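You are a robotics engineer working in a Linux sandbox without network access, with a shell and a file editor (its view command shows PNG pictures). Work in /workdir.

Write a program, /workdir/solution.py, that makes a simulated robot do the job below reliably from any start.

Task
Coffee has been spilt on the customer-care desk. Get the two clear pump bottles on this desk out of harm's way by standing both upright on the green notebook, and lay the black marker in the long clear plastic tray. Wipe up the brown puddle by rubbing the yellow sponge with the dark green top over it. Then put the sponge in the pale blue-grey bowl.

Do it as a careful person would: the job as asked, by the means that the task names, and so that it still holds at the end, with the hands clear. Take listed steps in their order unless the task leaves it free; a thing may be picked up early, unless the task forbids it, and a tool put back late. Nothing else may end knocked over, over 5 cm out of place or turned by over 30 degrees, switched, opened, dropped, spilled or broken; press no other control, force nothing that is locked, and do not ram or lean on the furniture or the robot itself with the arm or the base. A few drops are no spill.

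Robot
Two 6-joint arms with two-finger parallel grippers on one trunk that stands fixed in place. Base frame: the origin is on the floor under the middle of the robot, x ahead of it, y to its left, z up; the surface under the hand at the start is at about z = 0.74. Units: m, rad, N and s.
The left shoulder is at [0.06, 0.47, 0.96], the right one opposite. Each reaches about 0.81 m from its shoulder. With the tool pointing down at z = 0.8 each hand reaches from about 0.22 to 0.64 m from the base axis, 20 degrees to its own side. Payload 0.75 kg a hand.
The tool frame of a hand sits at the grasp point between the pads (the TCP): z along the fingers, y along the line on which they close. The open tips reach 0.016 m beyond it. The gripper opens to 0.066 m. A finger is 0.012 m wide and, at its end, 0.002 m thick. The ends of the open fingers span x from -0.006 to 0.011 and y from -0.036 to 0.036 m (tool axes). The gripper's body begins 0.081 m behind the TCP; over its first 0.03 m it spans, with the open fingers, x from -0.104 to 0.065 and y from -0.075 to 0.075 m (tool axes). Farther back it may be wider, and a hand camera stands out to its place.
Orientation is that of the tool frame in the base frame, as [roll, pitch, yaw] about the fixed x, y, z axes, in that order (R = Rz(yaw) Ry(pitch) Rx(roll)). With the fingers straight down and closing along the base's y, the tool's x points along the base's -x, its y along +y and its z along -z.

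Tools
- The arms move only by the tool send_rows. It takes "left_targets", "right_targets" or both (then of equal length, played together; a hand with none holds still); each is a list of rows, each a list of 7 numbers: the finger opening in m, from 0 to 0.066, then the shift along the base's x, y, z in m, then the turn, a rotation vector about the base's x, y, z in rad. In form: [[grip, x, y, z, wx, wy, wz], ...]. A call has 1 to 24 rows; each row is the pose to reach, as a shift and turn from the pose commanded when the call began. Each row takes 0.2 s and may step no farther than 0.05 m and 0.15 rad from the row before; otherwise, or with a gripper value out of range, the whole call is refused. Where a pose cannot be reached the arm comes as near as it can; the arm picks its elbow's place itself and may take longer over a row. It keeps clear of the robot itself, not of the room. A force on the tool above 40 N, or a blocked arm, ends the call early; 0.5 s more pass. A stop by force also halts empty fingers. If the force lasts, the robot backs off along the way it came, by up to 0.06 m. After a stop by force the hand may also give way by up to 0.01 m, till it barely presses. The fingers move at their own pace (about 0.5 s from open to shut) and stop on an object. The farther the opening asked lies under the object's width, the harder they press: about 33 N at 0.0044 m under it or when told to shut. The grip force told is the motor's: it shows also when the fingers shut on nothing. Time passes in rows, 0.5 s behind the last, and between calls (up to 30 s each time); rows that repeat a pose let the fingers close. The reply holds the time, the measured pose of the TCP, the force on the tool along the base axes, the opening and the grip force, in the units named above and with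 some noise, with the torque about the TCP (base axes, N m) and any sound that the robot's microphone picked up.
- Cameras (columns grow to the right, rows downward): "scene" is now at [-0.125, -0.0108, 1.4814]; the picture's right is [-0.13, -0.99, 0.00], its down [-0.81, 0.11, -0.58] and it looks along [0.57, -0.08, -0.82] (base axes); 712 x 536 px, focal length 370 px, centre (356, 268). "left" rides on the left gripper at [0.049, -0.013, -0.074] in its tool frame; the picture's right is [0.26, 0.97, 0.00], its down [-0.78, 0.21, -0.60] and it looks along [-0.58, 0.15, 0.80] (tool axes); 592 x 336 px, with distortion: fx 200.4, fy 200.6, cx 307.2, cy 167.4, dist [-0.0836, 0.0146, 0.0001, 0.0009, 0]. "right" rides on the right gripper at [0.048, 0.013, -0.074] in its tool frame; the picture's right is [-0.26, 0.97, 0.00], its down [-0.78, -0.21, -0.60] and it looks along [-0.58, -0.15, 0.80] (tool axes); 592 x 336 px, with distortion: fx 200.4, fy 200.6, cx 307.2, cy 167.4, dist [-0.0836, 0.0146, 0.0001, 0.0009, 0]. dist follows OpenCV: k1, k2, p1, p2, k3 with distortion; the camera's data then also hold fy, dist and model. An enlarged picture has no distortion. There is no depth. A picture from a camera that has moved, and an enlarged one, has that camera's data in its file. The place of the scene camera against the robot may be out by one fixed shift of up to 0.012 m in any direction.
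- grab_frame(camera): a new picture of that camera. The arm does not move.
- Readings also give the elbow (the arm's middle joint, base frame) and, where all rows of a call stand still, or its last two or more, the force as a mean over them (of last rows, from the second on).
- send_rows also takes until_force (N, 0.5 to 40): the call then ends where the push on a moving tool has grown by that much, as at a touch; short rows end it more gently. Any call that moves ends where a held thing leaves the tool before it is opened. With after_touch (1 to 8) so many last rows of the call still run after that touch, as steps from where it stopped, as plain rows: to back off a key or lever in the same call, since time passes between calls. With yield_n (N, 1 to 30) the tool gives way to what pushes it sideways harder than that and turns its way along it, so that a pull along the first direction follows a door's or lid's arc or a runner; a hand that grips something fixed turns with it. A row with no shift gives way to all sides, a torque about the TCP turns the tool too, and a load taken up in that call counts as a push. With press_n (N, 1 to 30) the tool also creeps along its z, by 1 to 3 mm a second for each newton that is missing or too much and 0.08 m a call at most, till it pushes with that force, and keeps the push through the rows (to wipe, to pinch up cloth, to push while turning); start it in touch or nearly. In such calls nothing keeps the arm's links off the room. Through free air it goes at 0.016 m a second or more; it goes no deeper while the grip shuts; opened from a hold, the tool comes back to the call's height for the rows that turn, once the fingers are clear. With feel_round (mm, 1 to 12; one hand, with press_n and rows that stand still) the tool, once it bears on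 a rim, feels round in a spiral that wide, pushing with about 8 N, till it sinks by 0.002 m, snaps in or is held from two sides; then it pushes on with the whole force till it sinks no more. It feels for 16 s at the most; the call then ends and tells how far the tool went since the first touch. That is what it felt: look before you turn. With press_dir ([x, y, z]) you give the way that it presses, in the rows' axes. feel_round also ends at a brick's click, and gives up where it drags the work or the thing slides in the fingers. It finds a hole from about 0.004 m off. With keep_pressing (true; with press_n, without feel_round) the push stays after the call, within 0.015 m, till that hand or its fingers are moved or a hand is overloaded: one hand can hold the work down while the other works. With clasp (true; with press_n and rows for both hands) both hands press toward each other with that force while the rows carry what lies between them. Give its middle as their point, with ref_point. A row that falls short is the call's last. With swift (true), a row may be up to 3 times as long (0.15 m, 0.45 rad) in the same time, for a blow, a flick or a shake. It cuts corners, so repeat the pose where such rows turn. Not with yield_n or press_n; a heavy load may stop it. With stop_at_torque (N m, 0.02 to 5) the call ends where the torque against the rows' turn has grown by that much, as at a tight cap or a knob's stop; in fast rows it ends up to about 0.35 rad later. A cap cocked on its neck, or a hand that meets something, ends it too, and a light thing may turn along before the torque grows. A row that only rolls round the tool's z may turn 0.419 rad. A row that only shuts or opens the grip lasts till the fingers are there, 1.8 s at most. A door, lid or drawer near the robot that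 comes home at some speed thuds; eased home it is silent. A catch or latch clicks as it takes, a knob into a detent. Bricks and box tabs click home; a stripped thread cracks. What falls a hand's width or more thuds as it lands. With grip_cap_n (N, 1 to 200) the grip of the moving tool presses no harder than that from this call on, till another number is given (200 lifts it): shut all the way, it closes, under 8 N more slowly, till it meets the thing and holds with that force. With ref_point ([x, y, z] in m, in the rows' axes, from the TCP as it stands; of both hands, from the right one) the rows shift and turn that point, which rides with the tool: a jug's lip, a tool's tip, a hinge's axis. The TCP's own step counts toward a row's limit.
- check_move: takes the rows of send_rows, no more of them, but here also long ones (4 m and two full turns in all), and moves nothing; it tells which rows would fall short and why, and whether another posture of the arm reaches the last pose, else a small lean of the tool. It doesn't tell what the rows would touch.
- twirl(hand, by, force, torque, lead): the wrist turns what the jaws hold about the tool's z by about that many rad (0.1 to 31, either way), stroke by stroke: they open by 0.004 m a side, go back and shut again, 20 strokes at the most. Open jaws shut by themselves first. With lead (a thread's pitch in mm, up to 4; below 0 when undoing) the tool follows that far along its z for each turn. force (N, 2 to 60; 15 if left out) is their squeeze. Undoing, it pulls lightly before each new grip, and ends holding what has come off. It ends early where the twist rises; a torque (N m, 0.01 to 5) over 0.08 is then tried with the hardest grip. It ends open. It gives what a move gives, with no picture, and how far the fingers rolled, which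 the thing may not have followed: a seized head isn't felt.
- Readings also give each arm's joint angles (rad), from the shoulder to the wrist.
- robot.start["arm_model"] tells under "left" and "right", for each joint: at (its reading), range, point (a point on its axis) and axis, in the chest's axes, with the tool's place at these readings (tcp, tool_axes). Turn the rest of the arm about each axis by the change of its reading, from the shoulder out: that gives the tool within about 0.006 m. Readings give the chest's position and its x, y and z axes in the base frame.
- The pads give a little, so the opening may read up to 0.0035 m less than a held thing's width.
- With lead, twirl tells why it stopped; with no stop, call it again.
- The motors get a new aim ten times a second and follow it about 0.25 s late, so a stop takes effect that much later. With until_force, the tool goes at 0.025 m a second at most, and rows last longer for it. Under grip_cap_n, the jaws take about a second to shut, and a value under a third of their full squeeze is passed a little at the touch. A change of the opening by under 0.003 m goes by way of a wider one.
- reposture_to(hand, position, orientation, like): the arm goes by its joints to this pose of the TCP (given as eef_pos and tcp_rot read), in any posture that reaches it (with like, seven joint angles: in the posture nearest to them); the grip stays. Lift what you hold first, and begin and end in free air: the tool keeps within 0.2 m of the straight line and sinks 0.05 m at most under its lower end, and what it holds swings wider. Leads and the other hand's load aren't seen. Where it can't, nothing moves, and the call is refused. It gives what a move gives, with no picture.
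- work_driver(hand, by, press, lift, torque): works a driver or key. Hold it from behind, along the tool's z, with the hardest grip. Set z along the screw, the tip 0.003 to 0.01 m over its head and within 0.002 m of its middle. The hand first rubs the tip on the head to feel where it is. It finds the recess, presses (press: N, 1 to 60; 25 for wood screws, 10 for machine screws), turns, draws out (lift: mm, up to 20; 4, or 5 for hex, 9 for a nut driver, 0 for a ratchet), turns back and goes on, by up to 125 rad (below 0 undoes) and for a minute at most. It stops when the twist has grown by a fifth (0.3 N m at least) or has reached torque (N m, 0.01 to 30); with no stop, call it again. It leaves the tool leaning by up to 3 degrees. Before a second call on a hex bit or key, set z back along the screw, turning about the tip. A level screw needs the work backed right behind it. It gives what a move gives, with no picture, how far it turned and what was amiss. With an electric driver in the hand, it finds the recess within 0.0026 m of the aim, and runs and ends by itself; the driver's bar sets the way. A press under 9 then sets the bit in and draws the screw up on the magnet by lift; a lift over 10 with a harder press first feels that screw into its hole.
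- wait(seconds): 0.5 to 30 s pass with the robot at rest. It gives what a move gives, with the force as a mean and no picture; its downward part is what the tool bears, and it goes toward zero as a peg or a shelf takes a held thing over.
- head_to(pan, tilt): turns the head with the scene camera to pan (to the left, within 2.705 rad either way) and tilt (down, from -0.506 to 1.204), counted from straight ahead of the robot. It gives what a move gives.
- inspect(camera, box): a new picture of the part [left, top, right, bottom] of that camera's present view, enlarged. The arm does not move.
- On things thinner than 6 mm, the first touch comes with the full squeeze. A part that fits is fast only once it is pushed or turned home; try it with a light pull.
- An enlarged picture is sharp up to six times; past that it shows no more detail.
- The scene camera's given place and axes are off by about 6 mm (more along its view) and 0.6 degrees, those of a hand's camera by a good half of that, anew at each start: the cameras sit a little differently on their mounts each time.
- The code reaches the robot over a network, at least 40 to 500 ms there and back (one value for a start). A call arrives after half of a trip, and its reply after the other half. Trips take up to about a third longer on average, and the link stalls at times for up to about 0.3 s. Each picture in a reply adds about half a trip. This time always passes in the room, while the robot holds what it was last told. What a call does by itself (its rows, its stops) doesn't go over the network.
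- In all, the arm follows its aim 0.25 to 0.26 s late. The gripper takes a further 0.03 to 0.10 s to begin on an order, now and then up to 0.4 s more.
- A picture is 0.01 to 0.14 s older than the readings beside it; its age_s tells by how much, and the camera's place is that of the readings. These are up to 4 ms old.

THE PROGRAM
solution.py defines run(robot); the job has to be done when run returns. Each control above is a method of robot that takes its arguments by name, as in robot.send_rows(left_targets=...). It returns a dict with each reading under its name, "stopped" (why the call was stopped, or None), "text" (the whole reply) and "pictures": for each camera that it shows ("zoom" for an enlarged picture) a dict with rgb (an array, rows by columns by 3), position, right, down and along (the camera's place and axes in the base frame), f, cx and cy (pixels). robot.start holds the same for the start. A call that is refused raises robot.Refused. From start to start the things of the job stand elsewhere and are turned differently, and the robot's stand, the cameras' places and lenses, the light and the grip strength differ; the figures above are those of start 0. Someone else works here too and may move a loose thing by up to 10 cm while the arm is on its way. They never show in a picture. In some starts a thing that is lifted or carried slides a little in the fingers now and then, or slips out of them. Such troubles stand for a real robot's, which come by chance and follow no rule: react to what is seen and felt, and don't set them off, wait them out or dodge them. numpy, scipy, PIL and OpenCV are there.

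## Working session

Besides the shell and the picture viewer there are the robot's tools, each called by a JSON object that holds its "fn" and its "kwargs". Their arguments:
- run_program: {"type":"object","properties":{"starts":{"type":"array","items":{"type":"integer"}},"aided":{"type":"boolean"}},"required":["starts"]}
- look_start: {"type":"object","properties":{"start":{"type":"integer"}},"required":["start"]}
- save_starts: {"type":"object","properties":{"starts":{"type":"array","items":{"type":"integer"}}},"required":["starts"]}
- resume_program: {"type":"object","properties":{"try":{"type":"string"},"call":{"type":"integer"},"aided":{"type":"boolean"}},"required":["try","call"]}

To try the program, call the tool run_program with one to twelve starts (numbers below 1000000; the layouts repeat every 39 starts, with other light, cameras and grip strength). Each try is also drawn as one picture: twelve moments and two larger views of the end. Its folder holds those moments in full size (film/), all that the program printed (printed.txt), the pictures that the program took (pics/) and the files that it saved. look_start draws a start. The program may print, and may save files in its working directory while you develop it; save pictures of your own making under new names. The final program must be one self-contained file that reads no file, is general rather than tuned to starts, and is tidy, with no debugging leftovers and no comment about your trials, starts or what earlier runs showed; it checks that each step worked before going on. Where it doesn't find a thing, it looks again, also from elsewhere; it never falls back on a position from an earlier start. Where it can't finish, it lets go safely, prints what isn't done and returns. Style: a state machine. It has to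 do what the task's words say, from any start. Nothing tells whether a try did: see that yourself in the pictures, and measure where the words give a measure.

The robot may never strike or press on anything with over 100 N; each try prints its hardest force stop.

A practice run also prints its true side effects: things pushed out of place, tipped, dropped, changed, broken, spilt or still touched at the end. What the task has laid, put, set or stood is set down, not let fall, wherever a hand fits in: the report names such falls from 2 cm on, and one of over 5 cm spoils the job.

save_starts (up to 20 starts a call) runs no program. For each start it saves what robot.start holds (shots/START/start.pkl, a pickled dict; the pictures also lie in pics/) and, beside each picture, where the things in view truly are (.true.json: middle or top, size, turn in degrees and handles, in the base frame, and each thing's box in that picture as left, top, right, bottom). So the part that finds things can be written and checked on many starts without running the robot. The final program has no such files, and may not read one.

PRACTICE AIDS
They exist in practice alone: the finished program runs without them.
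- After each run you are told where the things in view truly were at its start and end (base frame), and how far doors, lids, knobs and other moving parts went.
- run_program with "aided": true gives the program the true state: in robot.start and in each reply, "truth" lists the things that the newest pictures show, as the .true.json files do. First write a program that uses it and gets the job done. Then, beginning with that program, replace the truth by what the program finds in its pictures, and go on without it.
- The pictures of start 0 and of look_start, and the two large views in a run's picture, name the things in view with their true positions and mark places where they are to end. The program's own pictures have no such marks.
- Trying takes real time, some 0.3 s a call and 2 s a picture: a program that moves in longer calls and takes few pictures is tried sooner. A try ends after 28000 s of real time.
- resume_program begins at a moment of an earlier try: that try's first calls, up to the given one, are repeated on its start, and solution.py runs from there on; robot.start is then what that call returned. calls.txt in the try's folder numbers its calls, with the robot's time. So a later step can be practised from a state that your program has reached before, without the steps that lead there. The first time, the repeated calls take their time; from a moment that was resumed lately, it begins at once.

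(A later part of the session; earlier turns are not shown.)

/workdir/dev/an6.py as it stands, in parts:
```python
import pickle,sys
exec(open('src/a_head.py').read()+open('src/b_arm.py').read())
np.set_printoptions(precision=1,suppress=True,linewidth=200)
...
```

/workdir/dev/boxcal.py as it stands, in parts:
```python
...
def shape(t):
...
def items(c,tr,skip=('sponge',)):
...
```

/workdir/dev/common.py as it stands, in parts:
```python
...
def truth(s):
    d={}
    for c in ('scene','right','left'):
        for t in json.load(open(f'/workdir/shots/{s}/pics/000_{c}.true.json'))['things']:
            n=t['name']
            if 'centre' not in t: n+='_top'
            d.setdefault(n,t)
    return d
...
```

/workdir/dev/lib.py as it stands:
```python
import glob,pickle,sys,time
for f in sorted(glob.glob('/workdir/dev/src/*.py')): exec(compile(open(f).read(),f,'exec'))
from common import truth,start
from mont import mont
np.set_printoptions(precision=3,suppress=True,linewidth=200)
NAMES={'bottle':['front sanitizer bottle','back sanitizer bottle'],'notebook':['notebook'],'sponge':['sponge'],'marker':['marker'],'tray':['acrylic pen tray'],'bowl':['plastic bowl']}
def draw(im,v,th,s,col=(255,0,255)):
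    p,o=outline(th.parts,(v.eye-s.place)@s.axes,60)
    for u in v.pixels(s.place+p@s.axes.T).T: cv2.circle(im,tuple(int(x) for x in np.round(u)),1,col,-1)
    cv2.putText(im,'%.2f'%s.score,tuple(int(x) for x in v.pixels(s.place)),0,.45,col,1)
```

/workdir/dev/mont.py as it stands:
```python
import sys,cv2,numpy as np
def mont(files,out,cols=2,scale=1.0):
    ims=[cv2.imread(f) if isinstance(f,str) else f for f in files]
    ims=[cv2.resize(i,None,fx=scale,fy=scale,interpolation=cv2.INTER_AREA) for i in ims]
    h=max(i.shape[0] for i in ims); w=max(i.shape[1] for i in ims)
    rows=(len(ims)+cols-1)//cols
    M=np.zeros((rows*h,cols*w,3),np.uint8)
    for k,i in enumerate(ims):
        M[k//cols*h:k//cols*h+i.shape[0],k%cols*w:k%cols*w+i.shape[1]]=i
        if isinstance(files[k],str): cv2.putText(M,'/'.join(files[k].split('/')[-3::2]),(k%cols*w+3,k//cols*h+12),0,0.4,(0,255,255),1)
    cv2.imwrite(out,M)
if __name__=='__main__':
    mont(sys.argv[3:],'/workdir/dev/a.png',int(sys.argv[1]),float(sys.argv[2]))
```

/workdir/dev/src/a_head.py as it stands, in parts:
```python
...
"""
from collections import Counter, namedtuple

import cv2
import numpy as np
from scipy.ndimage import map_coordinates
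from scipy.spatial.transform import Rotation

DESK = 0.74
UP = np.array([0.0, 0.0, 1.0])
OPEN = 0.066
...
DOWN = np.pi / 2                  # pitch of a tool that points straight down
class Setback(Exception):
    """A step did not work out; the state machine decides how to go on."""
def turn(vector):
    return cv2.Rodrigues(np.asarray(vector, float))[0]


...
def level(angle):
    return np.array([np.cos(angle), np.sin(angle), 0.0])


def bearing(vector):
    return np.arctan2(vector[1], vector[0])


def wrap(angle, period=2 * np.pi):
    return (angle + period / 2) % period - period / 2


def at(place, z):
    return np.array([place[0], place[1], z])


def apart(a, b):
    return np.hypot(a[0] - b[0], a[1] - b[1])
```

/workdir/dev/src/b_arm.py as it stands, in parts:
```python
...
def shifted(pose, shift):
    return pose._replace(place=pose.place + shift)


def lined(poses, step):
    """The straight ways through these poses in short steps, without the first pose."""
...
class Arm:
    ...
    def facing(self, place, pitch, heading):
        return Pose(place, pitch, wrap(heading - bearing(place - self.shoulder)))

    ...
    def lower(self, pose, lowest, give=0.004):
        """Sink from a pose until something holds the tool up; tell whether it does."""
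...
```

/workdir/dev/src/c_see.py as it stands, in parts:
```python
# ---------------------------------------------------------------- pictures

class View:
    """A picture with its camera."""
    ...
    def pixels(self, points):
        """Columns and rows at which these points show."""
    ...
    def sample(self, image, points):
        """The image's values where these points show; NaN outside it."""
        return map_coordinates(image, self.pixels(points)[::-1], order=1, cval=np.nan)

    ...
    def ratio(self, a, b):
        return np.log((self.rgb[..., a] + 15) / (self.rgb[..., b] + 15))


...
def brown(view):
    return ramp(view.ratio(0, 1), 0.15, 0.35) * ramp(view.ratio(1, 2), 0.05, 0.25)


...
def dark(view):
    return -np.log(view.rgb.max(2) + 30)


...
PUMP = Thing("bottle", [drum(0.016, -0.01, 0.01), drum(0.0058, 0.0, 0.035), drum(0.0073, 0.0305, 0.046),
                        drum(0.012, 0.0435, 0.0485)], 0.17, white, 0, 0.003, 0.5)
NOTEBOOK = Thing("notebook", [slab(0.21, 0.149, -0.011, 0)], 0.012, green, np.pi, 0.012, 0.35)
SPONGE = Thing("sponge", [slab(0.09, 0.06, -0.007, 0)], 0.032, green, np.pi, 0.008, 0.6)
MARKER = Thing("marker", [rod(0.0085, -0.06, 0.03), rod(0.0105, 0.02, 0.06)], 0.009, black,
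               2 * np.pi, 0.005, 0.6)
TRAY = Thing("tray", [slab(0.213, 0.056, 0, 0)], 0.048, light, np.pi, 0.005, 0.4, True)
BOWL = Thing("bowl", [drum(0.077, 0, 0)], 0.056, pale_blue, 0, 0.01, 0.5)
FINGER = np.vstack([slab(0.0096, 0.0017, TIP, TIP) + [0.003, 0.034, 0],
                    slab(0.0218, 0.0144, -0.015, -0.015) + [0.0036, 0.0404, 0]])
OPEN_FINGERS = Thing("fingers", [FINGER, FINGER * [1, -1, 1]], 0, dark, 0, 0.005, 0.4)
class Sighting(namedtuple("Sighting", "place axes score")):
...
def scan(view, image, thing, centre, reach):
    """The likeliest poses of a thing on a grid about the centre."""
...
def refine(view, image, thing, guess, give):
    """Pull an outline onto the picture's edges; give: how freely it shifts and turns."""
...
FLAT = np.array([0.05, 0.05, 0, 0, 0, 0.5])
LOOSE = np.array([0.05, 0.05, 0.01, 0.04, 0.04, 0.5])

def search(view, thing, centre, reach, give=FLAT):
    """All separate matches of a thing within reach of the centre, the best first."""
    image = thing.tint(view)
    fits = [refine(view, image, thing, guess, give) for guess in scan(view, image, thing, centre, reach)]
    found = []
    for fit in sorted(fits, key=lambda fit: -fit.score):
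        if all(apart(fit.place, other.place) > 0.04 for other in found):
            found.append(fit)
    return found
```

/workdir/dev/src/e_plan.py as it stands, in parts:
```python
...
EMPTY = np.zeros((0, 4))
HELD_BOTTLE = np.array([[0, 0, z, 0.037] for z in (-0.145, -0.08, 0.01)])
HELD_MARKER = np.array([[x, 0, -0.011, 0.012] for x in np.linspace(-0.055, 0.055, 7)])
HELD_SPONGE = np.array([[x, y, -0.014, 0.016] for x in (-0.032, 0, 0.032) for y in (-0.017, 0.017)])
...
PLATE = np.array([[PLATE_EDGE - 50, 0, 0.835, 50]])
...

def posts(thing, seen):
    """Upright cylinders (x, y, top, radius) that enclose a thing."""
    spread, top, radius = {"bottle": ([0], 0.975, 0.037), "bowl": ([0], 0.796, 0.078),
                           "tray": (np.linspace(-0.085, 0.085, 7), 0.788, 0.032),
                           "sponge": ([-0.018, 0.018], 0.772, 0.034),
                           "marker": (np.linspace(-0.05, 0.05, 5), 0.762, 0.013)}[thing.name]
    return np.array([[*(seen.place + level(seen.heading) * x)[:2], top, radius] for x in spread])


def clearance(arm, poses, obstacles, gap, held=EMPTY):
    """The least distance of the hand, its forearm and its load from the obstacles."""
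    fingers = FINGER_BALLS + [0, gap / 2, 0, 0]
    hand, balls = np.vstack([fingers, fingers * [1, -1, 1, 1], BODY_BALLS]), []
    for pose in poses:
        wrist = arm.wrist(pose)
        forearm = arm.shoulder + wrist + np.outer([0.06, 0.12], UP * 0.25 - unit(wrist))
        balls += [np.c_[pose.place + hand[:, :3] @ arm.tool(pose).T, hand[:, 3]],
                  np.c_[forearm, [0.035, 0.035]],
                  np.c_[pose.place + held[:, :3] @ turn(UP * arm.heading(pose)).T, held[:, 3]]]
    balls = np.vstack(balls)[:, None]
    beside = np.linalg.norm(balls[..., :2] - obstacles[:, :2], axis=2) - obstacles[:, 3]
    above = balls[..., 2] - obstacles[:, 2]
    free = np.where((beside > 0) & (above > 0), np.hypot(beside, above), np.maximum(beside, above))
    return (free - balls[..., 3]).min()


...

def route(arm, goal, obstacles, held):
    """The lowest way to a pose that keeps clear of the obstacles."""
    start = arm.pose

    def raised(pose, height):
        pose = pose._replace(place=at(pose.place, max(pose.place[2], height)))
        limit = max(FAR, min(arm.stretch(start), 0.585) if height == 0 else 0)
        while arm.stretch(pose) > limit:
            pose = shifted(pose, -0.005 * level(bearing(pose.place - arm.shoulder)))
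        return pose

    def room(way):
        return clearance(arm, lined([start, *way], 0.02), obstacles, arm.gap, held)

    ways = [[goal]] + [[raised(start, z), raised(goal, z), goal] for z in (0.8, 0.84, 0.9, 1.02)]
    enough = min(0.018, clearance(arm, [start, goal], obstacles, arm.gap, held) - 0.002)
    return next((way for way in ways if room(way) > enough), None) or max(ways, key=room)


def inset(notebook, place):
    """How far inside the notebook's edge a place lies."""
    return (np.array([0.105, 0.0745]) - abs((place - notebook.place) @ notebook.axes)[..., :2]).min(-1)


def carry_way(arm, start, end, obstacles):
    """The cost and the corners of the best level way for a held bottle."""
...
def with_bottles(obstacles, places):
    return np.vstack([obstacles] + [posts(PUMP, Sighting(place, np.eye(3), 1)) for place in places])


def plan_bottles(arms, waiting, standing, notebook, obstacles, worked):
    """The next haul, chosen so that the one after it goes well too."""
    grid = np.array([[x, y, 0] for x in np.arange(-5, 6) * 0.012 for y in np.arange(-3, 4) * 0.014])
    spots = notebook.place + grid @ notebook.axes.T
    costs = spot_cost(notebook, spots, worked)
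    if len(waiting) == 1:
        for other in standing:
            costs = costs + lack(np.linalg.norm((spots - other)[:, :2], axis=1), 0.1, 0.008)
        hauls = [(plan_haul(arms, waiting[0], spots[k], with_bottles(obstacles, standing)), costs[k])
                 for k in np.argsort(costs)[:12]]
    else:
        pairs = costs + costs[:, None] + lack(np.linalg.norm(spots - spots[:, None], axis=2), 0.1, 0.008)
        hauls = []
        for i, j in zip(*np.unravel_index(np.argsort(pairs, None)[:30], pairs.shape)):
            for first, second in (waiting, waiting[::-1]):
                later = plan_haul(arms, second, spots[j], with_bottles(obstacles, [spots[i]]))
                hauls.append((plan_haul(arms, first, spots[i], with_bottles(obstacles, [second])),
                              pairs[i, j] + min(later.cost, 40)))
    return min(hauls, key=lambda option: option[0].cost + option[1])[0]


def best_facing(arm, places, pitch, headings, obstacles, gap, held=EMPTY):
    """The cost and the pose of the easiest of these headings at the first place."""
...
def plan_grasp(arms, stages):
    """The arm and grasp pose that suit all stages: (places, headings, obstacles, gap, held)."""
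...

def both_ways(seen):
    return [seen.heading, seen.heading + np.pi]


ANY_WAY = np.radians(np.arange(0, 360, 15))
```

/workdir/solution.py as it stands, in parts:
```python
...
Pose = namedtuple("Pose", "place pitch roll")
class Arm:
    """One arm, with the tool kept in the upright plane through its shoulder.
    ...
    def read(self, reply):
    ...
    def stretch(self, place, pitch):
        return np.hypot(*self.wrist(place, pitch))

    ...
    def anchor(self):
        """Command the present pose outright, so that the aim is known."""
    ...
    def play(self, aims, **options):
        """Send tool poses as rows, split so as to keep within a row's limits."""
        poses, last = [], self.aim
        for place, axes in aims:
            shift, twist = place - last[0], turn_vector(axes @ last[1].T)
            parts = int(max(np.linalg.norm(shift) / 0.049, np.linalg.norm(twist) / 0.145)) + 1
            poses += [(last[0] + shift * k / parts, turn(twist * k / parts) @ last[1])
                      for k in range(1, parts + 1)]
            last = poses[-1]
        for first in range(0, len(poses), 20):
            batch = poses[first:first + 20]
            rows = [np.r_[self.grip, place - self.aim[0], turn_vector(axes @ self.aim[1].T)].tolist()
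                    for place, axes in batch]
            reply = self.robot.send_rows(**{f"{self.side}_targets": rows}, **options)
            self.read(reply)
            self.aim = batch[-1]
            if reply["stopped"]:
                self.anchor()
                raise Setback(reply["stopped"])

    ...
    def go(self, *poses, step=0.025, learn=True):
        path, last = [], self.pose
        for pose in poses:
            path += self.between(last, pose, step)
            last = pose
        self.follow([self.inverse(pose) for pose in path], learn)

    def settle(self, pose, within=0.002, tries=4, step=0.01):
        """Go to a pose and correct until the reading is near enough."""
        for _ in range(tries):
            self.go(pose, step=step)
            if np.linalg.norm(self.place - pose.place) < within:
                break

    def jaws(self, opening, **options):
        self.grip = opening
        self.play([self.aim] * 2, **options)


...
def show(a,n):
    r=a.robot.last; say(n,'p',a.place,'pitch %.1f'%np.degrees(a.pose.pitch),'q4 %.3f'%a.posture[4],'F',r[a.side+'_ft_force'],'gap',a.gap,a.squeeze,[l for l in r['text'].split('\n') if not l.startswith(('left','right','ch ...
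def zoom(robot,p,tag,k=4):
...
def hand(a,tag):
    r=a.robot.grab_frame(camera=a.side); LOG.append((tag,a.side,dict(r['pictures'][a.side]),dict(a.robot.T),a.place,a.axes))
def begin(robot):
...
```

```bash
cd /workdir/dev; cat > src/d_eyes.py <<'EOF'
# ---------------------------------------------------------------- the cameras

def desk_grid(centre, reach, step):
    """Points on the desk, in a square about the centre."""
    offsets = np.arange(-reach, reach, step)
    return at(centre, DESK) + np.stack(np.meshgrid(offsets, offsets, [0.0]), -1)[:, :, 0]


def puddle_in(view, centre, reach):
    """The desk points under the largest brown patch that has bare desk round it."""
    step = 0.002
    grid = desk_grid(centre, reach, step)
    wet = np.uint8(view.sample(brown(view), grid) > 0.5)
    bare = view.sample(view.rgb.min(2), grid) > 0.45 * view.bright
    count, labels = cv2.connectedComponents(cv2.morphologyEx(wet, cv2.MORPH_CLOSE, np.ones((3, 3))))
    areas = np.bincount(labels.ravel()) * step ** 2
    for label in sorted(range(1, count), key=lambda label: -areas[label]):
        if 0.0012 < areas[label] < 0.015:
            patch = np.uint8(labels == label)
            ring = cv2.dilate(patch, np.ones((11, 11))) > cv2.dilate(patch, np.ones((5, 5)))
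            if bare[ring].mean() > 0.65 and cv2.erode(patch, np.ones((11, 11))).any():
                return grid[patch > 0]
    return None


class Eyes:
    """The cameras. What the head sees is shifted to agree with what a hand saw last."""

    TILES = np.array([[0.48, -0.22, 0.83], [0.48, 0.27, 0.83]])
    PANS = (0.0, 0.4, -0.4)

    def __init__(self, robot):
        self.robot = robot
        self.shift = np.zeros(3)
        self.known, self.mounts = {}, {}
        self.pan = self.whole = None

    def face(self, pan):
        if pan != self.pan:
            self.robot.head_to(pan=pan, tilt=0.83)
            self.pan, self.whole = pan, View(self.robot.grab_frame(camera="scene")["pictures"]["scene"])

    def zoom(self, place, focal=1400):
        size = np.array(self.whole.rgb.shape[1::-1])
        half = size / 2 * self.whole.focal / focal
        middle = np.clip(self.whole.pixels(place), half, size - half)
        box = np.round(np.r_[middle - half, middle + half]).astype(int).tolist()
        return View(self.robot.inspect(camera="scene", box=box)["pictures"]["zoom"], self.shift)

    def near(self, thing, place, reach=0.125):
        """Good matches of a thing in a close view of a place."""
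        centre = at(place, DESK + thing.height)
        view = self.zoom(centre, 1000 if thing is NOTEBOOK else 1400)
        return [fit for fit in search(view, thing, centre, (reach, reach, 0)) if fit.score > thing.least]

    def anywhere(self, thing, count):
        """The best matches on the whole desk, each confirmed in a close view."""
        hints, found = [], []
        for tile in self.TILES:
            hints += search(self.zoom(tile, 780), thing, at(tile, DESK + thing.height), (0.3, 0.33, 0))
        for hint in distinct(hints)[:count + 2]:
            if len(found) < count or hint.score > found[count - 1].score - 0.1:
                found = distinct(found + self.near(thing, hint.place, 0.025))
        return found

    def find(self, thing, count=1):
        """Look where a thing was last seen, then everywhere; tell whether it is found."""
        found = []
        for seen in self.known.get(thing.name, []):
            if len(found) < count:
                found = distinct(found + self.near(thing, seen.place))
        for pan in self.PANS:
            if len(found) < count:
                self.face(pan)
                found = distinct(found + self.anywhere(thing, count))
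        if len(found) >= count:
            self.known[thing.name] = found[:count]
        return len(found) >= count

    def glance(self, thing):
        """Where a thing is now; if an arm hides it, where it was last seen."""
        self.known[thing.name] = self.near(thing, self[thing].place)[:1] or self.known[thing.name]
        return self[thing]

    def __getitem__(self, thing):
        return self.known[thing.name][0]

    def puddle(self):
        for pan in self.PANS:
            self.face(pan)
            for tile in self.TILES:
                hint = puddle_in(self.zoom(tile, 780), tile, 0.3)
                wet = None if hint is None else puddle_in(self.zoom(hint.mean(0)), hint.mean(0), 0.13)
                if wet is not None:
                    return wet
        return None

    def stains(self, wet):
        """The desk points, at and round a puddle's place, that are still browner than the desk."""
        view, grid = self.zoom(wet.mean(0)), desk_grid(wet.mean(0), 0.1, 0.002)
        tint = view.sample(cv2.GaussianBlur(view.ratio(0, 2), (0, 0), 2), grid)
        warm = view.sample(view.ratio(0, 1), grid)
        bare = view.sample(view.rgb.min(2), grid) > 0.45 * view.bright
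        close = KDTree(wet).query(grid)[0] < 0.025
        stained = close & (tint > np.median(tint[bare]) + 0.13) & (warm > np.median(warm[bare]) + 0.03)
        return grid[cv2.morphologyEx(np.uint8(stained), cv2.MORPH_OPEN, np.ones((3, 3))) > 0]

    def hand_view(self, arm):
        """A hand camera's view, its mount corrected by where the open fingers show."""
        view = View(self.robot.grab_frame(camera=arm.side)["pictures"][arm.side])
        score, mount = self.mounts.get(arm.side, (OPEN_FINGERS.least, np.zeros(3)))
        if arm.gap > OPEN - 0.001 and arm.pose.pitch > 1:
            fit = refine(view, dark(view), OPEN_FINGERS, Sighting(arm.place, arm.axes, 0),
                         np.array([0.005, 0.005, 0.005, 0, 0, 0]))
            if fit.score > score:
                mount = (arm.place - fit.place) @ arm.axes
                self.mounts[arm.side] = fit.score, mount
        view.eye = view.eye + arm.axes @ mount
        return view

    def peer(self, arm, thing, place, reach):
        """A thing as the hand sees it, or None."""
        fits = search(self.hand_view(arm), thing, place, reach, LOOSE)
        return fits[0] if fits and fits[0].score > thing.least else None

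    def agree(self, thing, by_head, by_hand):
        """Shift the head's view of everything so that it sees this thing where the hand does."""
        def miss(place):
            ray = place - (self.whole.eye + self.shift)
            return by_hand - place - ray * (by_hand[2] - place[2]) / ray[2]

        change = miss(by_head)
        if np.linalg.norm(change) > 0.012:
            again = self.near(thing, by_hand, 0.035)
            change = miss(again[0].place) if again else np.zeros(3)
        self.shift = self.shift + change
        self.known = {name: [seen._replace(place=seen.place + change) for seen in sightings]
                      for name, sightings in self.known.items()}


EOF
cat > src/f_job.py <<'EOF'
# ---------------------------------------------------------------- the job

BOTTLES, MARKING, WIPING, STOWING = GOALS = (
    "standing both bottles on the notebook", "laying the marker in the tray",
    "wiping up the puddle", "putting the sponge in the bowl")
TRIES = {BOTTLES: 8, MARKING: 6, WIPING: 6, STOWING: 5}


class Job:
    """The state machine: each state does one step and returns the next state."""

    def __init__(self, robot):
        self.robot = robot
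        self.arms = [Arm(robot, "left"), Arm(robot, "right")]
        self.arm = self.arms[0]
        self.eyes = Eyes(robot)
        self.goal, self.tries = BOTTLES, Counter()
        self.held = EMPTY
        self.haul = self.grasp = self.collar = self.puddle = None
        self.sag = 0.0
        self.wipes = 0

    def run(self):
        state = self.begin
        while state:
            try:
                state = state()
            except (Setback, self.robot.Refused) as trouble:
                print(f"Setback in {state.__name__}: {trouble}")
                self.tries["setbacks"] += 1
                if self.tries["setbacks"] > 16:
                    state = self.give_up
                else:
                    state = self.recover

    # ------------------------------------------------------------ helpers

    def obstacles(self, *but):
        return np.vstack([PLATE] + [posts(thing, seen) for thing in THINGS
                                    if not any(thing is other for other in but)
                                    for seen in self.eyes.known.get(thing.name, [])])

    def travel(self, pose, *but):
        self.arm.go(*route(self.arm, pose, self.obstacles(*but), self.held),
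                    step=0.02 if len(self.held) else 0.035)

    def park(self):
        for self.arm in self.arms:
            if np.linalg.norm(self.arm.place - self.arm.rest.place) > 0.03:
                self.arm.grip = OPEN
                self.travel(self.arm.rest)

    def locate(self, thing, count=1):
        """Find a thing with the head; failing that, let each hand look from above."""
        if not self.eyes.find(thing, count):
            hints = []
            for self.arm in self.arms:
                self.travel(Pose(self.arm.rest.place * [0.85, 0.45, 1], DOWN, 0.0))
                middle = np.array([0.48, self.arm.place[1] / 2, DESK + thing.height])
                hints += search(self.eyes.hand_view(self.arm), thing, middle, (0.3, 0.35, 0))[:2]
                self.park()
            found = distinct([fit for hint in hints for fit in self.eyes.near(thing, hint.place)])
            if len(found) < count:
                self.tries[self.goal] += 2
                raise Setback(f"a {thing.name} is not to be seen")
            self.eyes.known[thing.name] = found[:count]
        return self.eyes[thing]

    def home_in(self, thing, place, reach):
        seen = self.eyes.peer(self.arm, thing, place, reach)
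        if seen is None:
            raise Setback(f"the hand does not see the {thing.name} where it was")
        return seen

    def check_grip(self, thing, narrowest, widest):
        if not narrowest < self.arm.gap < widest:
            raise Setback(f"the fingers are {self.arm.gap:.3f} m apart, which does not fit the {thing.name}")

    def let_go(self, opening, back):
        """Open the fingers and draw them back along their length."""
        arm = self.arm
        self.held, arm.load = EMPTY, 0.0
        arm.go(arm.pose, learn=False)
        arm.jaws(opening, grip_cap_n=200)
        arm.go(within_reach(arm, shifted(arm.pose, -back * arm.axes[:, 2])), step=0.012)

    # ------------------------------------------------------------ deciding

    def begin(self):
        for arm in self.arms:
            self.eyes.hand_view(arm)
            arm.anchor()
            arm.go(within_reach(arm, arm.pose._replace(place=at(arm.place, 1.08))), arm.rest)
        self.eyes.face(0.0)
        return self.survey

    def survey(self):
        """Look at the desk with the hands clear and take up the first goal that is not met."""
        self.park()
        if self.tries[self.goal] > TRIES[self.goal]:
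            return self.give_up
        for thing in THINGS:
            self.locate(thing, 2 if thing is PUMP else 1)
        if self.puddle is None:
            wet = self.eyes.puddle()
            if wet is None:
                self.tries[self.goal] += 2
                raise Setback("the puddle is not to be seen")
            self.puddle = wet - self.eyes.shift
        if self.bottles()[0]:
            self.goal, state = BOTTLES, self.fetch_bottle
        elif not self.marker_in_tray():
            self.goal, state = MARKING, self.fetch_marker
        elif self.needs_wiping():
            self.goal, state = WIPING, self.fetch_sponge
        elif apart(self.eyes[SPONGE].place, self.eyes[BOWL].place) > 0.03:
            self.goal, state = STOWING, self.fetch_sponge
        else:
            return self.finish
        self.tries[self.goal] += 1
        return state if self.tries[self.goal] <= TRIES[self.goal] else self.give_up

    @property
    def wet(self):
        return self.puddle + self.eyes.shift

    def bottles(self):
        """The collars of the bottles that wait on the desk and of those on the notebook."""
        waiting, standing = [], []
        for seen in self.eyes.known[PUMP.name]:
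            ray = seen.place - self.eyes.whole.eye
            raised = seen.place + ray * NOTEBOOK.height / ray[2]
            if inset(self.eyes[NOTEBOOK], raised) > 0.025:
                standing.append(raised)
            else:
                waiting.append(seen.place)
        return waiting, standing

    def marker_in_tray(self):
        marker, tray = self.eyes[MARKER], self.eyes[TRAY]
        along, across, _ = abs((marker.place - tray.place) @ tray.axes)
        return along < 0.06 and across < 0.022 and abs(wrap(marker.heading - tray.heading, np.pi)) < 0.35

    def needs_wiping(self):
        return self.wipes == 0 or len(self.eyes.stains(self.wet)) > 25

    def recover(self):
        """Set down whatever is held, right where it is, and draw the hand back."""
        arm = self.arm
        if len(self.held) and arm.gap > 0.006:
            arm.lower(arm.pose, self.grasp.place[2] - 0.005)
        self.let_go(max(arm.grip, min(arm.gap + 0.035, OPEN)), 0.07 if arm.place[2] < 1 else 0)
        return self.survey

    def give_up(self):
        if len(self.held):
            with suppress(Setback, self.robot.Refused):
                self.recover()
        print("Not done:", "; ".join(GOALS[GOALS.index(self.goal):]))

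    def finish(self):
        print("Done:", "; ".join(GOALS))

    # ------------------------------------------------------------ the bottles

    def plan_haul(self, arms, waiting, standing):
        return plan_bottles(arms, waiting, standing, self.eyes[NOTEBOOK], self.obstacles(PUMP, NOTEBOOK),
                            [self.wet.mean(0), self.eyes[SPONGE].place])

    def fetch_bottle(self):
        """Close in on a bottle's collar, guided by the hand's camera, and grip it."""
        haul = self.haul = self.plan_haul(self.arms, *self.bottles())
        arm = self.arm = haul.arm

        def before(collar, back):
            outward = level(bearing(collar - arm.shoulder))
            return Pose(collar + UP * 0.004 - outward * (back + 0.001), haul.pitch, 0.0)

        self.travel(shifted(before(haul.source, 0.075), UP * 0.02))
        arm.go(before(haul.source, 0.06), step=0.012)
        collar = self.home_in(PUMP, haul.source, (0.036, 0.036, 0.021)).place
        self.eyes.agree(PUMP, haul.source, collar)
        for back in (0.025, 0, 0, 0):
            arm.settle(before(collar, back), 0.004 if back else 0.002)
            collar = self.home_in(PUMP, collar, (0.015, 0.015, 0.009)).place
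            if np.linalg.norm(arm.place - before(collar, 0).place) < 0.003:
                break
        self.grasp, self.collar, self.sag = arm.pose, collar - arm.place, 0.0
        self.eyes.known[PUMP.name].sort(key=lambda seen: apart(seen.place, collar))
        arm.jaws(0.0, grip_cap_n=200)
        self.check_grip(PUMP, 0.025, 0.037)
        self.held, arm.load = HELD_BOTTLE, 3.0
        return self.carry_bottle

    def watch_bottle(self):
        """See how far the bottle has sunk in the fingers."""
        arm = self.arm
        self.check_grip(PUMP, 0.007, 0.04)
        seen = self.eyes.peer(arm, PUMP, arm.place + self.collar - UP * 0.018, (0.009, 0.009, 0.03))
        if seen:
            self.sag = max((arm.place + self.collar - seen.place)[2], 0.0)
        elif arm.gap < 0.025:
            self.sag = max(self.sag, 0.035)

    def bear_bottle(self, place):
        """Take the bottle to a place, keeping its foot just higher than the notebook."""
        for _ in range(3):
            sag = self.sag
            self.arm.go(self.grasp._replace(place=at(place, self.grasp.place[2] + 0.029 + sag)), step=0.01)
            self.watch_bottle()
            if self.sag < sag + 0.005:
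                break

    def carry_bottle(self):
        """Carry the bottle in short legs, as it may slide, till it hangs over the notebook."""
        arm, spot = self.arm, self.haul.spot
        self.bear_bottle(arm.place)
        other = self.eyes.known[PUMP.name][1].place
        obstacles = with_bottles(self.obstacles(PUMP, NOTEBOOK), [other])
        for _ in range(4):
            notebook = self.eyes.glance(NOTEBOOK)
            start = self.grasp._replace(place=arm.place)
            end = start._replace(place=at(notebook.place + notebook.axes @ spot, arm.place[2]))
            if apart(start.place, end.place) < 0.008:
                return self.stand_bottle
            cost, way = carry_way(arm, start, end, obstacles)
            for pose in lined(way, 0.045):
                self.bear_bottle(pose.place)
        raise Setback("the notebook does not stay under the bottle")

    def stand_bottle(self):
        arm = self.arm
        standing = self.grasp.place[2] + NOTEBOOK.height + self.sag
        arm.lower(self.grasp._replace(place=at(arm.place, standing + 0.012)), standing - 0.02, give=0.003)
        self.eyes.known[PUMP.name][0] = self.eyes[PUMP]._replace(place=arm.place + self.collar)
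        self.let_go(OPEN, 0.08)
        return self.survey

    # ------------------------------------------------------------ the marker

    def fetch_marker(self):
        """Grip the marker by its middle, with the fingertips just off the desk."""
        marker, tray = self.eyes[MARKER], self.eyes[TRAY]
        _, arm, pose = plan_grasp(self.arms, [
            ([at(marker.place, 0.76), at(marker.place, 0.83)], both_ways(marker), self.obstacles(MARKER), 0.04),
            ([at(tray.place, 0.83)], both_ways(tray), self.obstacles(MARKER, TRAY), 0.02)])
        self.arm, arm.grip, heading = arm, 0.04, arm.heading(pose)
        self.travel(arm.facing(at(marker.place, 0.85) - 0.02 * level(heading), pose.pitch, heading))
        seen = self.home_in(MARKER, marker.place, (0.04, 0.04, 0))
        for height in (0.815, 0.79):
            heading += wrap(seen.heading - heading, np.pi)
            arm.settle(arm.facing(at(seen.place, height), pose.pitch, heading), 0.004)
            seen = self.home_in(MARKER, seen.place, (0.015, 0.015, 0))
        self.eyes.agree(MARKER, marker.place, at(seen.place, marker.place[2]))
        pose = arm.facing(seen.place + UP * 0.018, pose.pitch, heading)
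        arm.lower(pose, 0.735, give=0.003)
        arm.go(shifted(arm.pose, UP * 0.0015), learn=False)
        self.grasp = arm.pose
        arm.jaws(0.0, grip_cap_n=200)
        self.check_grip(MARKER, 0.011, 0.025)
        self.held = HELD_MARKER
        return self.lay_marker

    def lay_marker(self):
        """Lower the marker as deep into the tray as the fingers can still open."""
        arm, desk = self.arm, self.grasp.place[2]
        arm.go(shifted(arm.pose, UP * 0.02), step=0.01)
        for _ in range(4):
            self.check_grip(MARKER, 0.011, 0.025)
            tray = self.eyes.glance(TRAY)
            _, pose = best_facing(arm, [at(tray.place, desk + 0.065)], self.grasp.pitch, both_ways(tray),
                                  self.obstacles(MARKER, TRAY), 0.02)
            if apart(arm.place, tray.place) < 0.006:
                break
            self.travel(pose, MARKER)
            arm.settle(pose)
        arm.lower(pose._replace(place=at(pose.place, desk + 0.035)), desk + 0.016)
        holding = arm.gap
        for _ in range(4):
            arm.jaws(holding + 0.0055)
            if arm.gap > holding + 0.004:
                break
            arm.jaws(0.0)
            arm.go(shifted(arm.pose, UP * 0.005), learn=False)
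        self.eyes.known[MARKER.name] = [self.eyes[TRAY]]
        self.let_go(arm.grip, 0.07)
        return self.survey

    # ------------------------------------------------------------ the sponge

    def fetch_sponge(self):
        """Centre the open fingers on the sponge, which only just fits between them, and grip it."""
        sponge, bowl = self.eyes[SPONGE], self.eyes[BOWL]
        _, arm, pose = plan_grasp(self.arms, [
            ([at(sponge.place, 0.768), at(sponge.place, 0.83)], both_ways(sponge),
             self.obstacles(SPONGE, NOTEBOOK), OPEN),
            (self.round_puddle(), ANY_WAY, self.obstacles(SPONGE, NOTEBOOK), 0.034),
            ([at(bowl.place, 0.772), at(bowl.place, 0.84)], ANY_WAY, self.obstacles(SPONGE, BOWL), OPEN)])
        self.arm, heading = arm, arm.heading(pose)
        self.travel(arm.facing(at(sponge.place, 0.86) - 0.01 * level(heading), pose.pitch, heading))
        seen = self.home_in(SPONGE, sponge.place, (0.04, 0.04, 0))
        for height in (0.045, 0.026, 0.026, 0.026):
            heading += wrap(seen.heading - heading, np.pi)
            arm.settle(arm.facing(seen.place + UP * height, pose.pitch, heading))
            seen = self.home_in(SPONGE, seen.place, (0.016, 0.016, 0))
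            if height < 0.03 and abs((seen.place - arm.place) @ arm.axes[:, 1]) < 0.0012:
                break
        self.eyes.agree(SPONGE, sponge.place, at(seen.place, sponge.place[2]))
        arm.go(arm.facing(seen.place - UP * 0.005, pose.pitch, heading), step=0.005, learn=False)
        self.grasp = arm.pose
        arm.jaws(0.0, grip_cap_n=11)
        self.check_grip(SPONGE, 0.012, 0.058)
        self.held = HELD_SPONGE
        return self.wipe if self.goal == WIPING else self.stow_sponge

    def round_puddle(self):
        return [at(self.wet.mean(0) + 0.025 * level(way), 0.766) for way in ANY_WAY[::4]]

    def wipe(self):
        """Press the sponge on the desk and rub it to and fro over the whole puddle."""
        arm, desk = self.arm, self.grasp.place[2]
        _, pose = best_facing(arm, self.round_puddle(), self.grasp.pitch, ANY_WAY,
                              self.obstacles(SPONGE, NOTEBOOK), arm.gap, HELD_SPONGE)
        middle = arm.facing(at(self.wet.mean(0), desk), pose.pitch, arm.heading(pose))
        strokes = plan_strokes(arm, middle, self.wet, self.obstacles(SPONGE))
        arm.go(shifted(arm.pose, UP * max(desk + 0.025 - arm.place[2], 0)), step=0.01)
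        self.travel(shifted(middle, UP * 0.025), SPONGE)
        self.check_grip(SPONGE, 0.012, 0.058)
        arm.lower(shifted(middle, UP * 0.01), desk - 0.018, give=0.003)
        press = UP * (arm.place[2] - 0.005 - desk)
        for way in (strokes, strokes[::-1]):
            arm.go(*[shifted(pose, press) for pose in [*way, middle]], step=0.01, learn=False)
            self.check_grip(SPONGE, 0.012, 0.058)
        self.wipes += 1
        return self.stow_sponge

    def stow_sponge(self):
        """Take the sponge over the bowl and, if the desk is clean, set it down inside."""
        arm, desk = self.arm, self.grasp.place[2]
        arm.go(shifted(arm.pose, UP * 0.025), step=0.01)
        for _ in range(4):
            self.check_grip(SPONGE, 0.012, 0.058)
            bowl = self.eyes.glance(BOWL)
            _, pose = best_facing(arm, [at(bowl.place, desk + 0.075), at(bowl.place, desk)], self.grasp.pitch,
                                  ANY_WAY, self.obstacles(SPONGE, BOWL), OPEN)
            if apart(arm.place, bowl.place) < 0.008:
                break
            self.travel(pose, SPONGE)
        if self.wipes < 3 and self.needs_wiping():
            return self.wipe
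        arm.lower(arm.pose._replace(place=at(pose.place, desk + 0.02)), desk - 0.012, give=0.003)
        self.eyes.known[SPONGE.name] = [bowl]
        self.let_go(OPEN, 0.08)
        return self.survey


def run(robot):
    Job(robot).run()
EOF
python - <<'EOF'
s=open('src/a_head.py').read()
s=s.replace("from collections import Counter, namedtuple\n","from collections import Counter, namedtuple\nfrom contextlib import suppress\n").replace("from scipy.spatial.transform","from scipy.spatial import KDTree\nfrom scipy.spatial.transform")
open('src/a_head.py','w').write(s)
s=open('src/c_see.py').read()
a=s.index('def search(')
s=s[:a]+'''def distinct(fits):
    """One match for each place, the best first."""
    found = []
    for fit in sorted(fits, key=lambda fit: -fit.score):
        if all(apart(fit.place, other.place) > 0.045 for other in found):
            found.append(fit)
    return found


def search(view, thing, centre, reach, give=FLAT):
    """All separate matches of a thing within reach of the centre."""
    image = thing.tint(view)
    return distinct(refine(view, image, thing, guess, give) for guess in scan(view, image, thing, centre, reach))


'''
s=s.replace("FINGER = np.vstack","THINGS = PUMP, NOTEBOOK, MARKER, TRAY, SPONGE, BOWL\nFINGER = np.vstack")
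open('src/c_see.py','w').write(s)
s=open('src/e_plan.py').read()
a=s.index('def posts('); b=s.index('def clearance')
s=s[:a]+'''def posts(thing, seen):
    """Upright cylinders (x, y, top, radius) that enclose a thing."""
    length, width, top, radius = {"bottle": (0, 0, 0.975, 0.037), "bowl": (0, 0, 0.796, 0.078),
                                  "tray": (0.17, 0, 0.788, 0.032), "sponge": (0.036, 0, 0.772, 0.034),
                                  "marker": (0.1, 0, 0.762, 0.013),
                                  "notebook": (0.19, 0.135, 0.753, 0.014)}[thing.name]
    xs, ys = (np.linspace(-size / 2, size / 2, int(np.ceil(size / 0.025)) + 1) for size in (length, width))
    return np.array([[*(seen.place + seen.axes @ [x, y, 0])[:2], top, radius] for x in xs for y in ys])


'''+s[b:]
a=s.index('def route('); b=s.index('    def room(way)')
s=s[:a]+'''def within_reach(arm, pose):
    while arm.stretch(pose) > 0.585 and apart(pose.place, arm.shoulder) > 0.2:
        pose = shifted(pose, -0.002 * level(bearing(pose.place - arm.shoulder)))
    return pose


def route(arm, goal, obstacles, held):
    """The lowest way to a pose that keeps clear of the obstacles."""
    start = arm.pose

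    def raised(pose, height):
        return within_reach(arm, pose._replace(place=at(pose.place, max(pose.place[2], height))))

'''+s[b:]
s=s.replace('''    return min(hauls, key=lambda option: option[0].cost + option[1])[0]
''','''    haul = min(hauls, key=lambda option: option[0].cost + option[1])[0]
    return haul._replace(spot=(haul.spot - notebook.place) @ notebook.axes)
''')
s=s.replace('''def both_ways(seen):''','''def plan_strokes(arm, middle, wet, obstacles):
    """Zigzag strokes that cover the wet points, cut short where they would touch something."""
    heading = arm.heading(middle)
    axes = turn(UP * heading)
    along, across, _ = ((wet - middle.place) @ axes).T
    strokes = []
    for lane in np.linspace(across.min() + 0.005, across.max() - 0.005, 5):
        covered = along[abs(across - lane) < 0.02]
        half = max(np.ptp(covered) / 2 - 0.015, 0.022)
        for end in (covered.min() + covered.max()) / 2 + np.array([half, -half]):
            for share in np.linspace(1, 0, 11):
                pose = arm.facing(middle.place + share * axes @ [end, lane, 0], middle.pitch, heading)
                if arm.stretch(pose) < 0.58 and clearance(arm, [pose], obstacles, arm.gap, HELD_SPONGE) > 0.004:
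                    break
            strokes.append(pose)
    return strokes


def both_ways(seen):''')
open('src/e_plan.py','w').write(s)
s=open('src/d_eyes.py').read()
s=s.replace('''        self.known[thing.name] = self.near(thing, self[thing].place)[:1] or self.known[thing.name]
        return self[thing]
''','''        before = self[thing]
        seen = (self.near(thing, before.place) or [before])[0]
        if abs(wrap(seen.heading - before.heading)) > np.pi / 2:
            seen = seen._replace(axes=turn(UP * np.pi) @ seen.axes)
        self.known[thing.name] = [seen]
        return seen
''')
open('src/d_eyes.py','w').write(s)
EOF
cat > spy.py <<'EOF'


# ---- development harness
import pickle, time, traceback
np.set_printoptions(precision=4,suppress=True,linewidth=200)
LOG=[]; OUT=open('out.txt','w',buffering=1); SPY=None
NAMES={'bottle':['front sanitizer bottle pump','back sanitizer bottle pump'],'notebook':['notebook'],'sponge':['sponge'],'marker':['marker'],'tray':['acrylic pen tray'],'bowl':['plastic bowl']}
def say(*a): print(SPY.n,*a,file=OUT)
class Spy:
    def __init__(s,r): s.r=r; s.start=r.start; s.Refused=r.Refused; s.T={}; s.n=0; s.last=r.start; s.note(r.start); s.state=''
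    def note(s,x):
        for t in x.get('truth',[]):
            if 'centre' in t: s.T[t['name']]=t
        if 'left_eef_pos' in x: s.last=x
    def __getattr__(s,n):
        def f(**k):
            x=getattr(s.r,n)(**k); s.n+=1; s.note(x)
            if n in('inspect','grab_frame'): s.pic='%03d_%s'%(s.n+1,list(x['pictures'])[0])
            if n=='send_rows':
                for l in x['text'].split('\n'):
                    if any(w in l.lower() for w in('sound','heard','thud','short','stop')): say('TEXT',l[:200])
            return x
        return f
def trues(th): return [np.array(SPY.T[n]['handles'][0])-UP*.048 if th is PUMP else np.array(SPY.T[n]['centre']) for n in NAMES[th.name] if n in SPY.T]
_search=search
def search(view,thing,centre,reach,give=FLAT):
    F=_search(view,thing,centre,reach,give); tr=trues(thing)
    LOG.append(dict(pic=SPY.pic,eye=view.eye,thing=thing.name,centre=centre,reach=reach,give=give,T=dict(SPY.T),state=SPY.state,fits=[tuple(f) for f in F]))
    say(' see',SPY.pic,thing.name,*['%.2f%s'%(f.score,'' if not tr else '*' if min(apart(f.place,t) for t in tr)<.035 else '') for f in F[:4]],*([F[0].place,'h%.0f'%np.degrees(F[0].heading),'tilt%.1f'%np.degrees(np.arccos(min(1,F[0].axes[2,2])))] if F else []),*([min((F[0].place-t for t in tr),key=np.linalg.norm)] if F and tr else []))
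    if tr and ORACLE:
        F=[f._replace(score=max(f.score,thing.least+.01)) for f in F if min(apart(f.place,t) for t in tr)<.035]
        for t in tr:
            if (abs(t-centre)[:2]<np.array(reach[:2])+.01).all() and all(apart(f.place,t)>.035 for f in F):
                say('  ORACLE'); y=SPY.T[NAMES[thing.name][0]].get('yaw',0)+(90 if thing in(NOTEBOOK,MARKER) else 0) if thing.name in('tray','notebook','marker') else 0
                F.append(Sighting(at(t,t[2] if give is LOOSE and thing is PUMP else centre[2]),turn(UP*np.radians(y)),thing.least+.01))
    return F
def _wrap(cls,name,fmt):
    g=getattr(cls,name)
    def f(s,*a,**k):
        r=g(s,*a,**k); say(*fmt(s,a,r)); return r
    f.__name__=name; setattr(cls,name,f)
_wrap(Arm,'go',lambda s,a,r:('  go',s.side[0],a[-1].place,'p%.0f s%.0f'%(np.degrees(a[-1].pitch),np.degrees(a[-1].swing)),'n%d'%len(a),'err',np.round((s.place-a[-1].place)*1000,1),'F',SPY.last[s.side+'_ft_force'],'gap',s.gap))
_wrap(Arm,'jaws',lambda s,a,r:(' jaws',a[0],'gap',s.gap,s.squeeze))
_wrap(Arm,'lower',lambda s,a,r:(' lower',r,s.place))
_wrap(Eyes,'agree',lambda s,a,r:(' shift',s.shift,'mounts',{k:(round(v[0],2),v[1]) for k,v in s.mounts.items()}))
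_wrap(Eyes,'stains',lambda s,a,r:(LOG.append(dict(pic=SPY.pic,thing='stains',wet=a[0],shift=s.shift)) or ' stains',SPY.pic,len(r)))
_wrap(Eyes,'puddle',lambda s,a,r:(' puddle',SPY.pic,None if r is None else (len(r),r.mean(0))))
_wrap(Job,'watch_bottle',lambda s,a,r:(' sag %.4f'%s.sag,s.arm.gap))
def _state(name):
    g=getattr(Job,name)
    def f(s):
        SPY.state=name; say('STATE',name,'t=%.0f'%SPY.last['time'],'cpu %.0f'%time.process_time())
        try: return g(s)
        except Exception as e: say('SETBACK',repr(e)); raise
    f.__name__=name; setattr(Job,name,f)
for n in 'begin survey recover give_up finish fetch_bottle carry_bottle stand_bottle fetch_marker lay_marker fetch_sponge wipe stow_sponge'.split(): _state(n)
ORACLE=True
def run(robot):
    global SPY
    SPY=Spy(robot)
    try: Job(SPY).run()
    finally: pickle.dump(LOG,open('log.pkl','wb'))
EOF
cat > build.sh <<'EOF'
cd /workdir/dev; cat src/*.py spy.py > ../solution.py; python -m py_compile ../solution.py; rm -rf ../__pycache__
EOF
sh build.sh; cat > t5.py <<'EOF'
from lib import *
TH={t.name:t for t in THINGS}
for run in ('004_start0','004_start39','004_start78'):
  L=pickle.load(open(f'../runs/{run}/log.pkl','rb')); T=truth(0)
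  v=[View(l[1]['pictures']['zoom']) for l in L if l[0]=='map'][1]; line=''
  for th in THINGS:
        t=time.time(); F=search(v,th,np.array([.48,-.22,DESK+th.height]),(.3,.33,0))
        tr=[T[n]['centre'] for n in NAMES[th.name] if n in T]
        good=[max([f.score for f in F if apart(f.place,c)<.035],default=0) for c in tr]
        bad=max([f.score for f in F if all(apart(f.place,c)>.035 for c in tr)],default=0)
        line+=f' | {th.name[:4]} '+','.join('%.2f'%g for g in good)+' (%.2f) %.0fs'%(bad,time.time()-t)
  print(line,len(puddle_in(v,[.48,-.22],.3)))
ims=[]
for run in ('008_start0','009_start39'):
  for l in pickle.load(open(f'../runs/{run}/log.pkl','rb')):
    if l[1]=='scene': continue
    v=View(l[2]); T=l[3]
    if l[0] in('far','near','at','carried'): th=PUMP; c=min([np.array(T[n+' pump']['handles'][0])-UP*.048 for n in NAMES['bottle']],key=lambda c:apart(c,l[4])); r=(.036,.036,.021)
    elif l[0] in('mfar','mnear'): th=MARKER; c=np.array(T['marker']['centre']); r=(.04,.04,0)
    elif l[0] in('sfar','snear'): th=SPONGE; c=at(T['sponge']['centre'],.772); r=(.04,.04,0)
    else: continue
    F=search(v,th,c,r,LOOSE); print(l[0],np.array([f.score for f in F[:3]]),(F[0].place-c)*1000 if F else '')
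    if F and l[0]!='near' and (run[2]=='9' or l[0][0]=='m'): im=l[2]['rgb'][...,::-1].copy(); draw(im,v,th,F[0]); ims.append(im[:300,140:470])
mont(ims,'a.png',4,1)
EOF
python t5.py
```

```text
 | bott 0.80,0.46 (0.69) 1s | note 0.62 (0.25) 0s | mark 0.81 (0.72) 1s | tray 0.99 (0.56) 3s | spon 0.71 (0.48) 0s | bowl 0.60 (0.38) 0s 1104
 | bott 0.77,0.47 (0.62) 1s | note 0.61 (0.23) 0s | mark 0.80 (0.73) 1s | tray 0.98 (0.61) 5s | spon 0.86 (0.48) 0s | bowl 0.88 (0.42) 0s 1065
 | bott 0.86,0.58 (0.66) 1s | note 0.65 (0.27) 0s | mark 0.61 (0.69) 1s | tray 1.00 (0.63) 4s | spon 0.68 (0.47) 0s | bowl 0.66 (0.35) 0s 1031
far [0.93] [4.009 0.99  1.604]
near [0.943] [2.97  0.041 1.713]
at [0.946] [0.7   0.423 2.698]
carried [0.832] [2.06  3.186 3.604]
far [0.94] [5.635 0.293 1.07 ]
near [0.872] [5.106 0.474 0.903]
at [0.922] [2.87  1.28  0.763]
carried [0.754 0.647] [34.739 37.477 22.425]
mfar [0.798 0.234] [-3.743 -3.133 -7.421]
mnear [0.792 0.347] [-3.648 -2.866 -6.372]
sfar [] 
far [0.918] [8.62  1.048 0.401]
near [0.937 0.708 0.658] [6.702 0.232 0.073]
at [0.946] [ 4.819 -0.913  0.885]
carried [0.846] [6.    3.162 2.216]
far [0.943] [ 9.764 -1.742 -1.18 ]
near [0.872 0.587] [ 8.181 -1.189 -0.925]
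at [0.903 0.582] [ 7.055 -0.687 -1.122]
carried [0.649 0.475] [ 7.706  3.788 -0.02 ]
mfar [0.814 0.24  0.226] [-1.016 -3.108 -9.049]
mnear [0.831 0.412] [-0.91  -4.295 -6.456]
sfar [0.915 0.178] [-1.55  -0.984  2.37 ]
snear [0.924 0.168] [-1.159 -0.867  0.73 ]
```

View /workdir/dev/a.png

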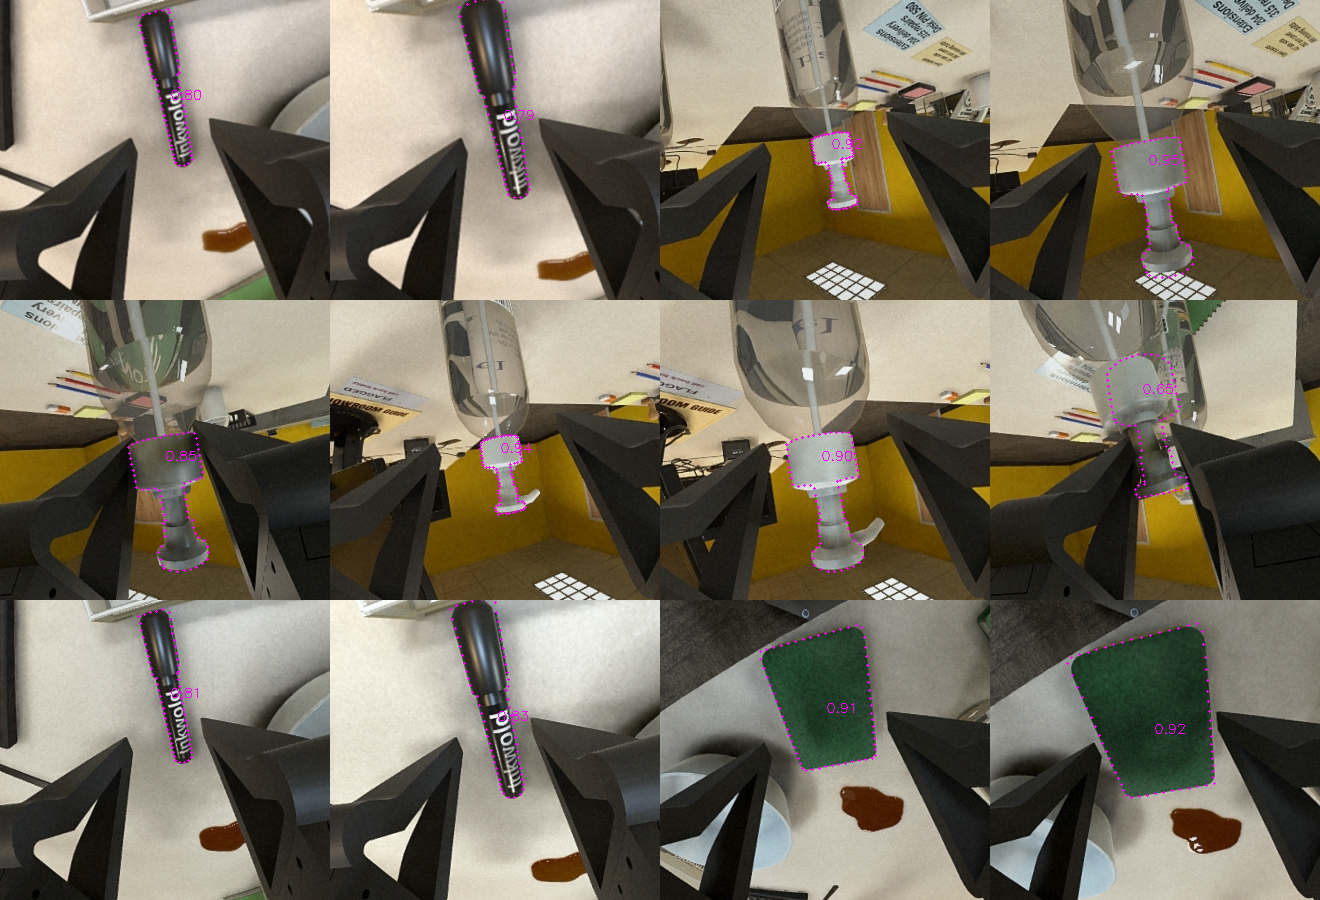

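```bash
cd /workdir/dev; sed -i 's/\[rod(0.0085, -0.06, 0.03), rod(0.0105, 0.02, 0.06)\]/[rod(0.008, -0.0575, 0.03), rod(0.01, 0.018, 0.0575)]/' src/c_see.py; sh build.sh
```

```text
(no output)
```

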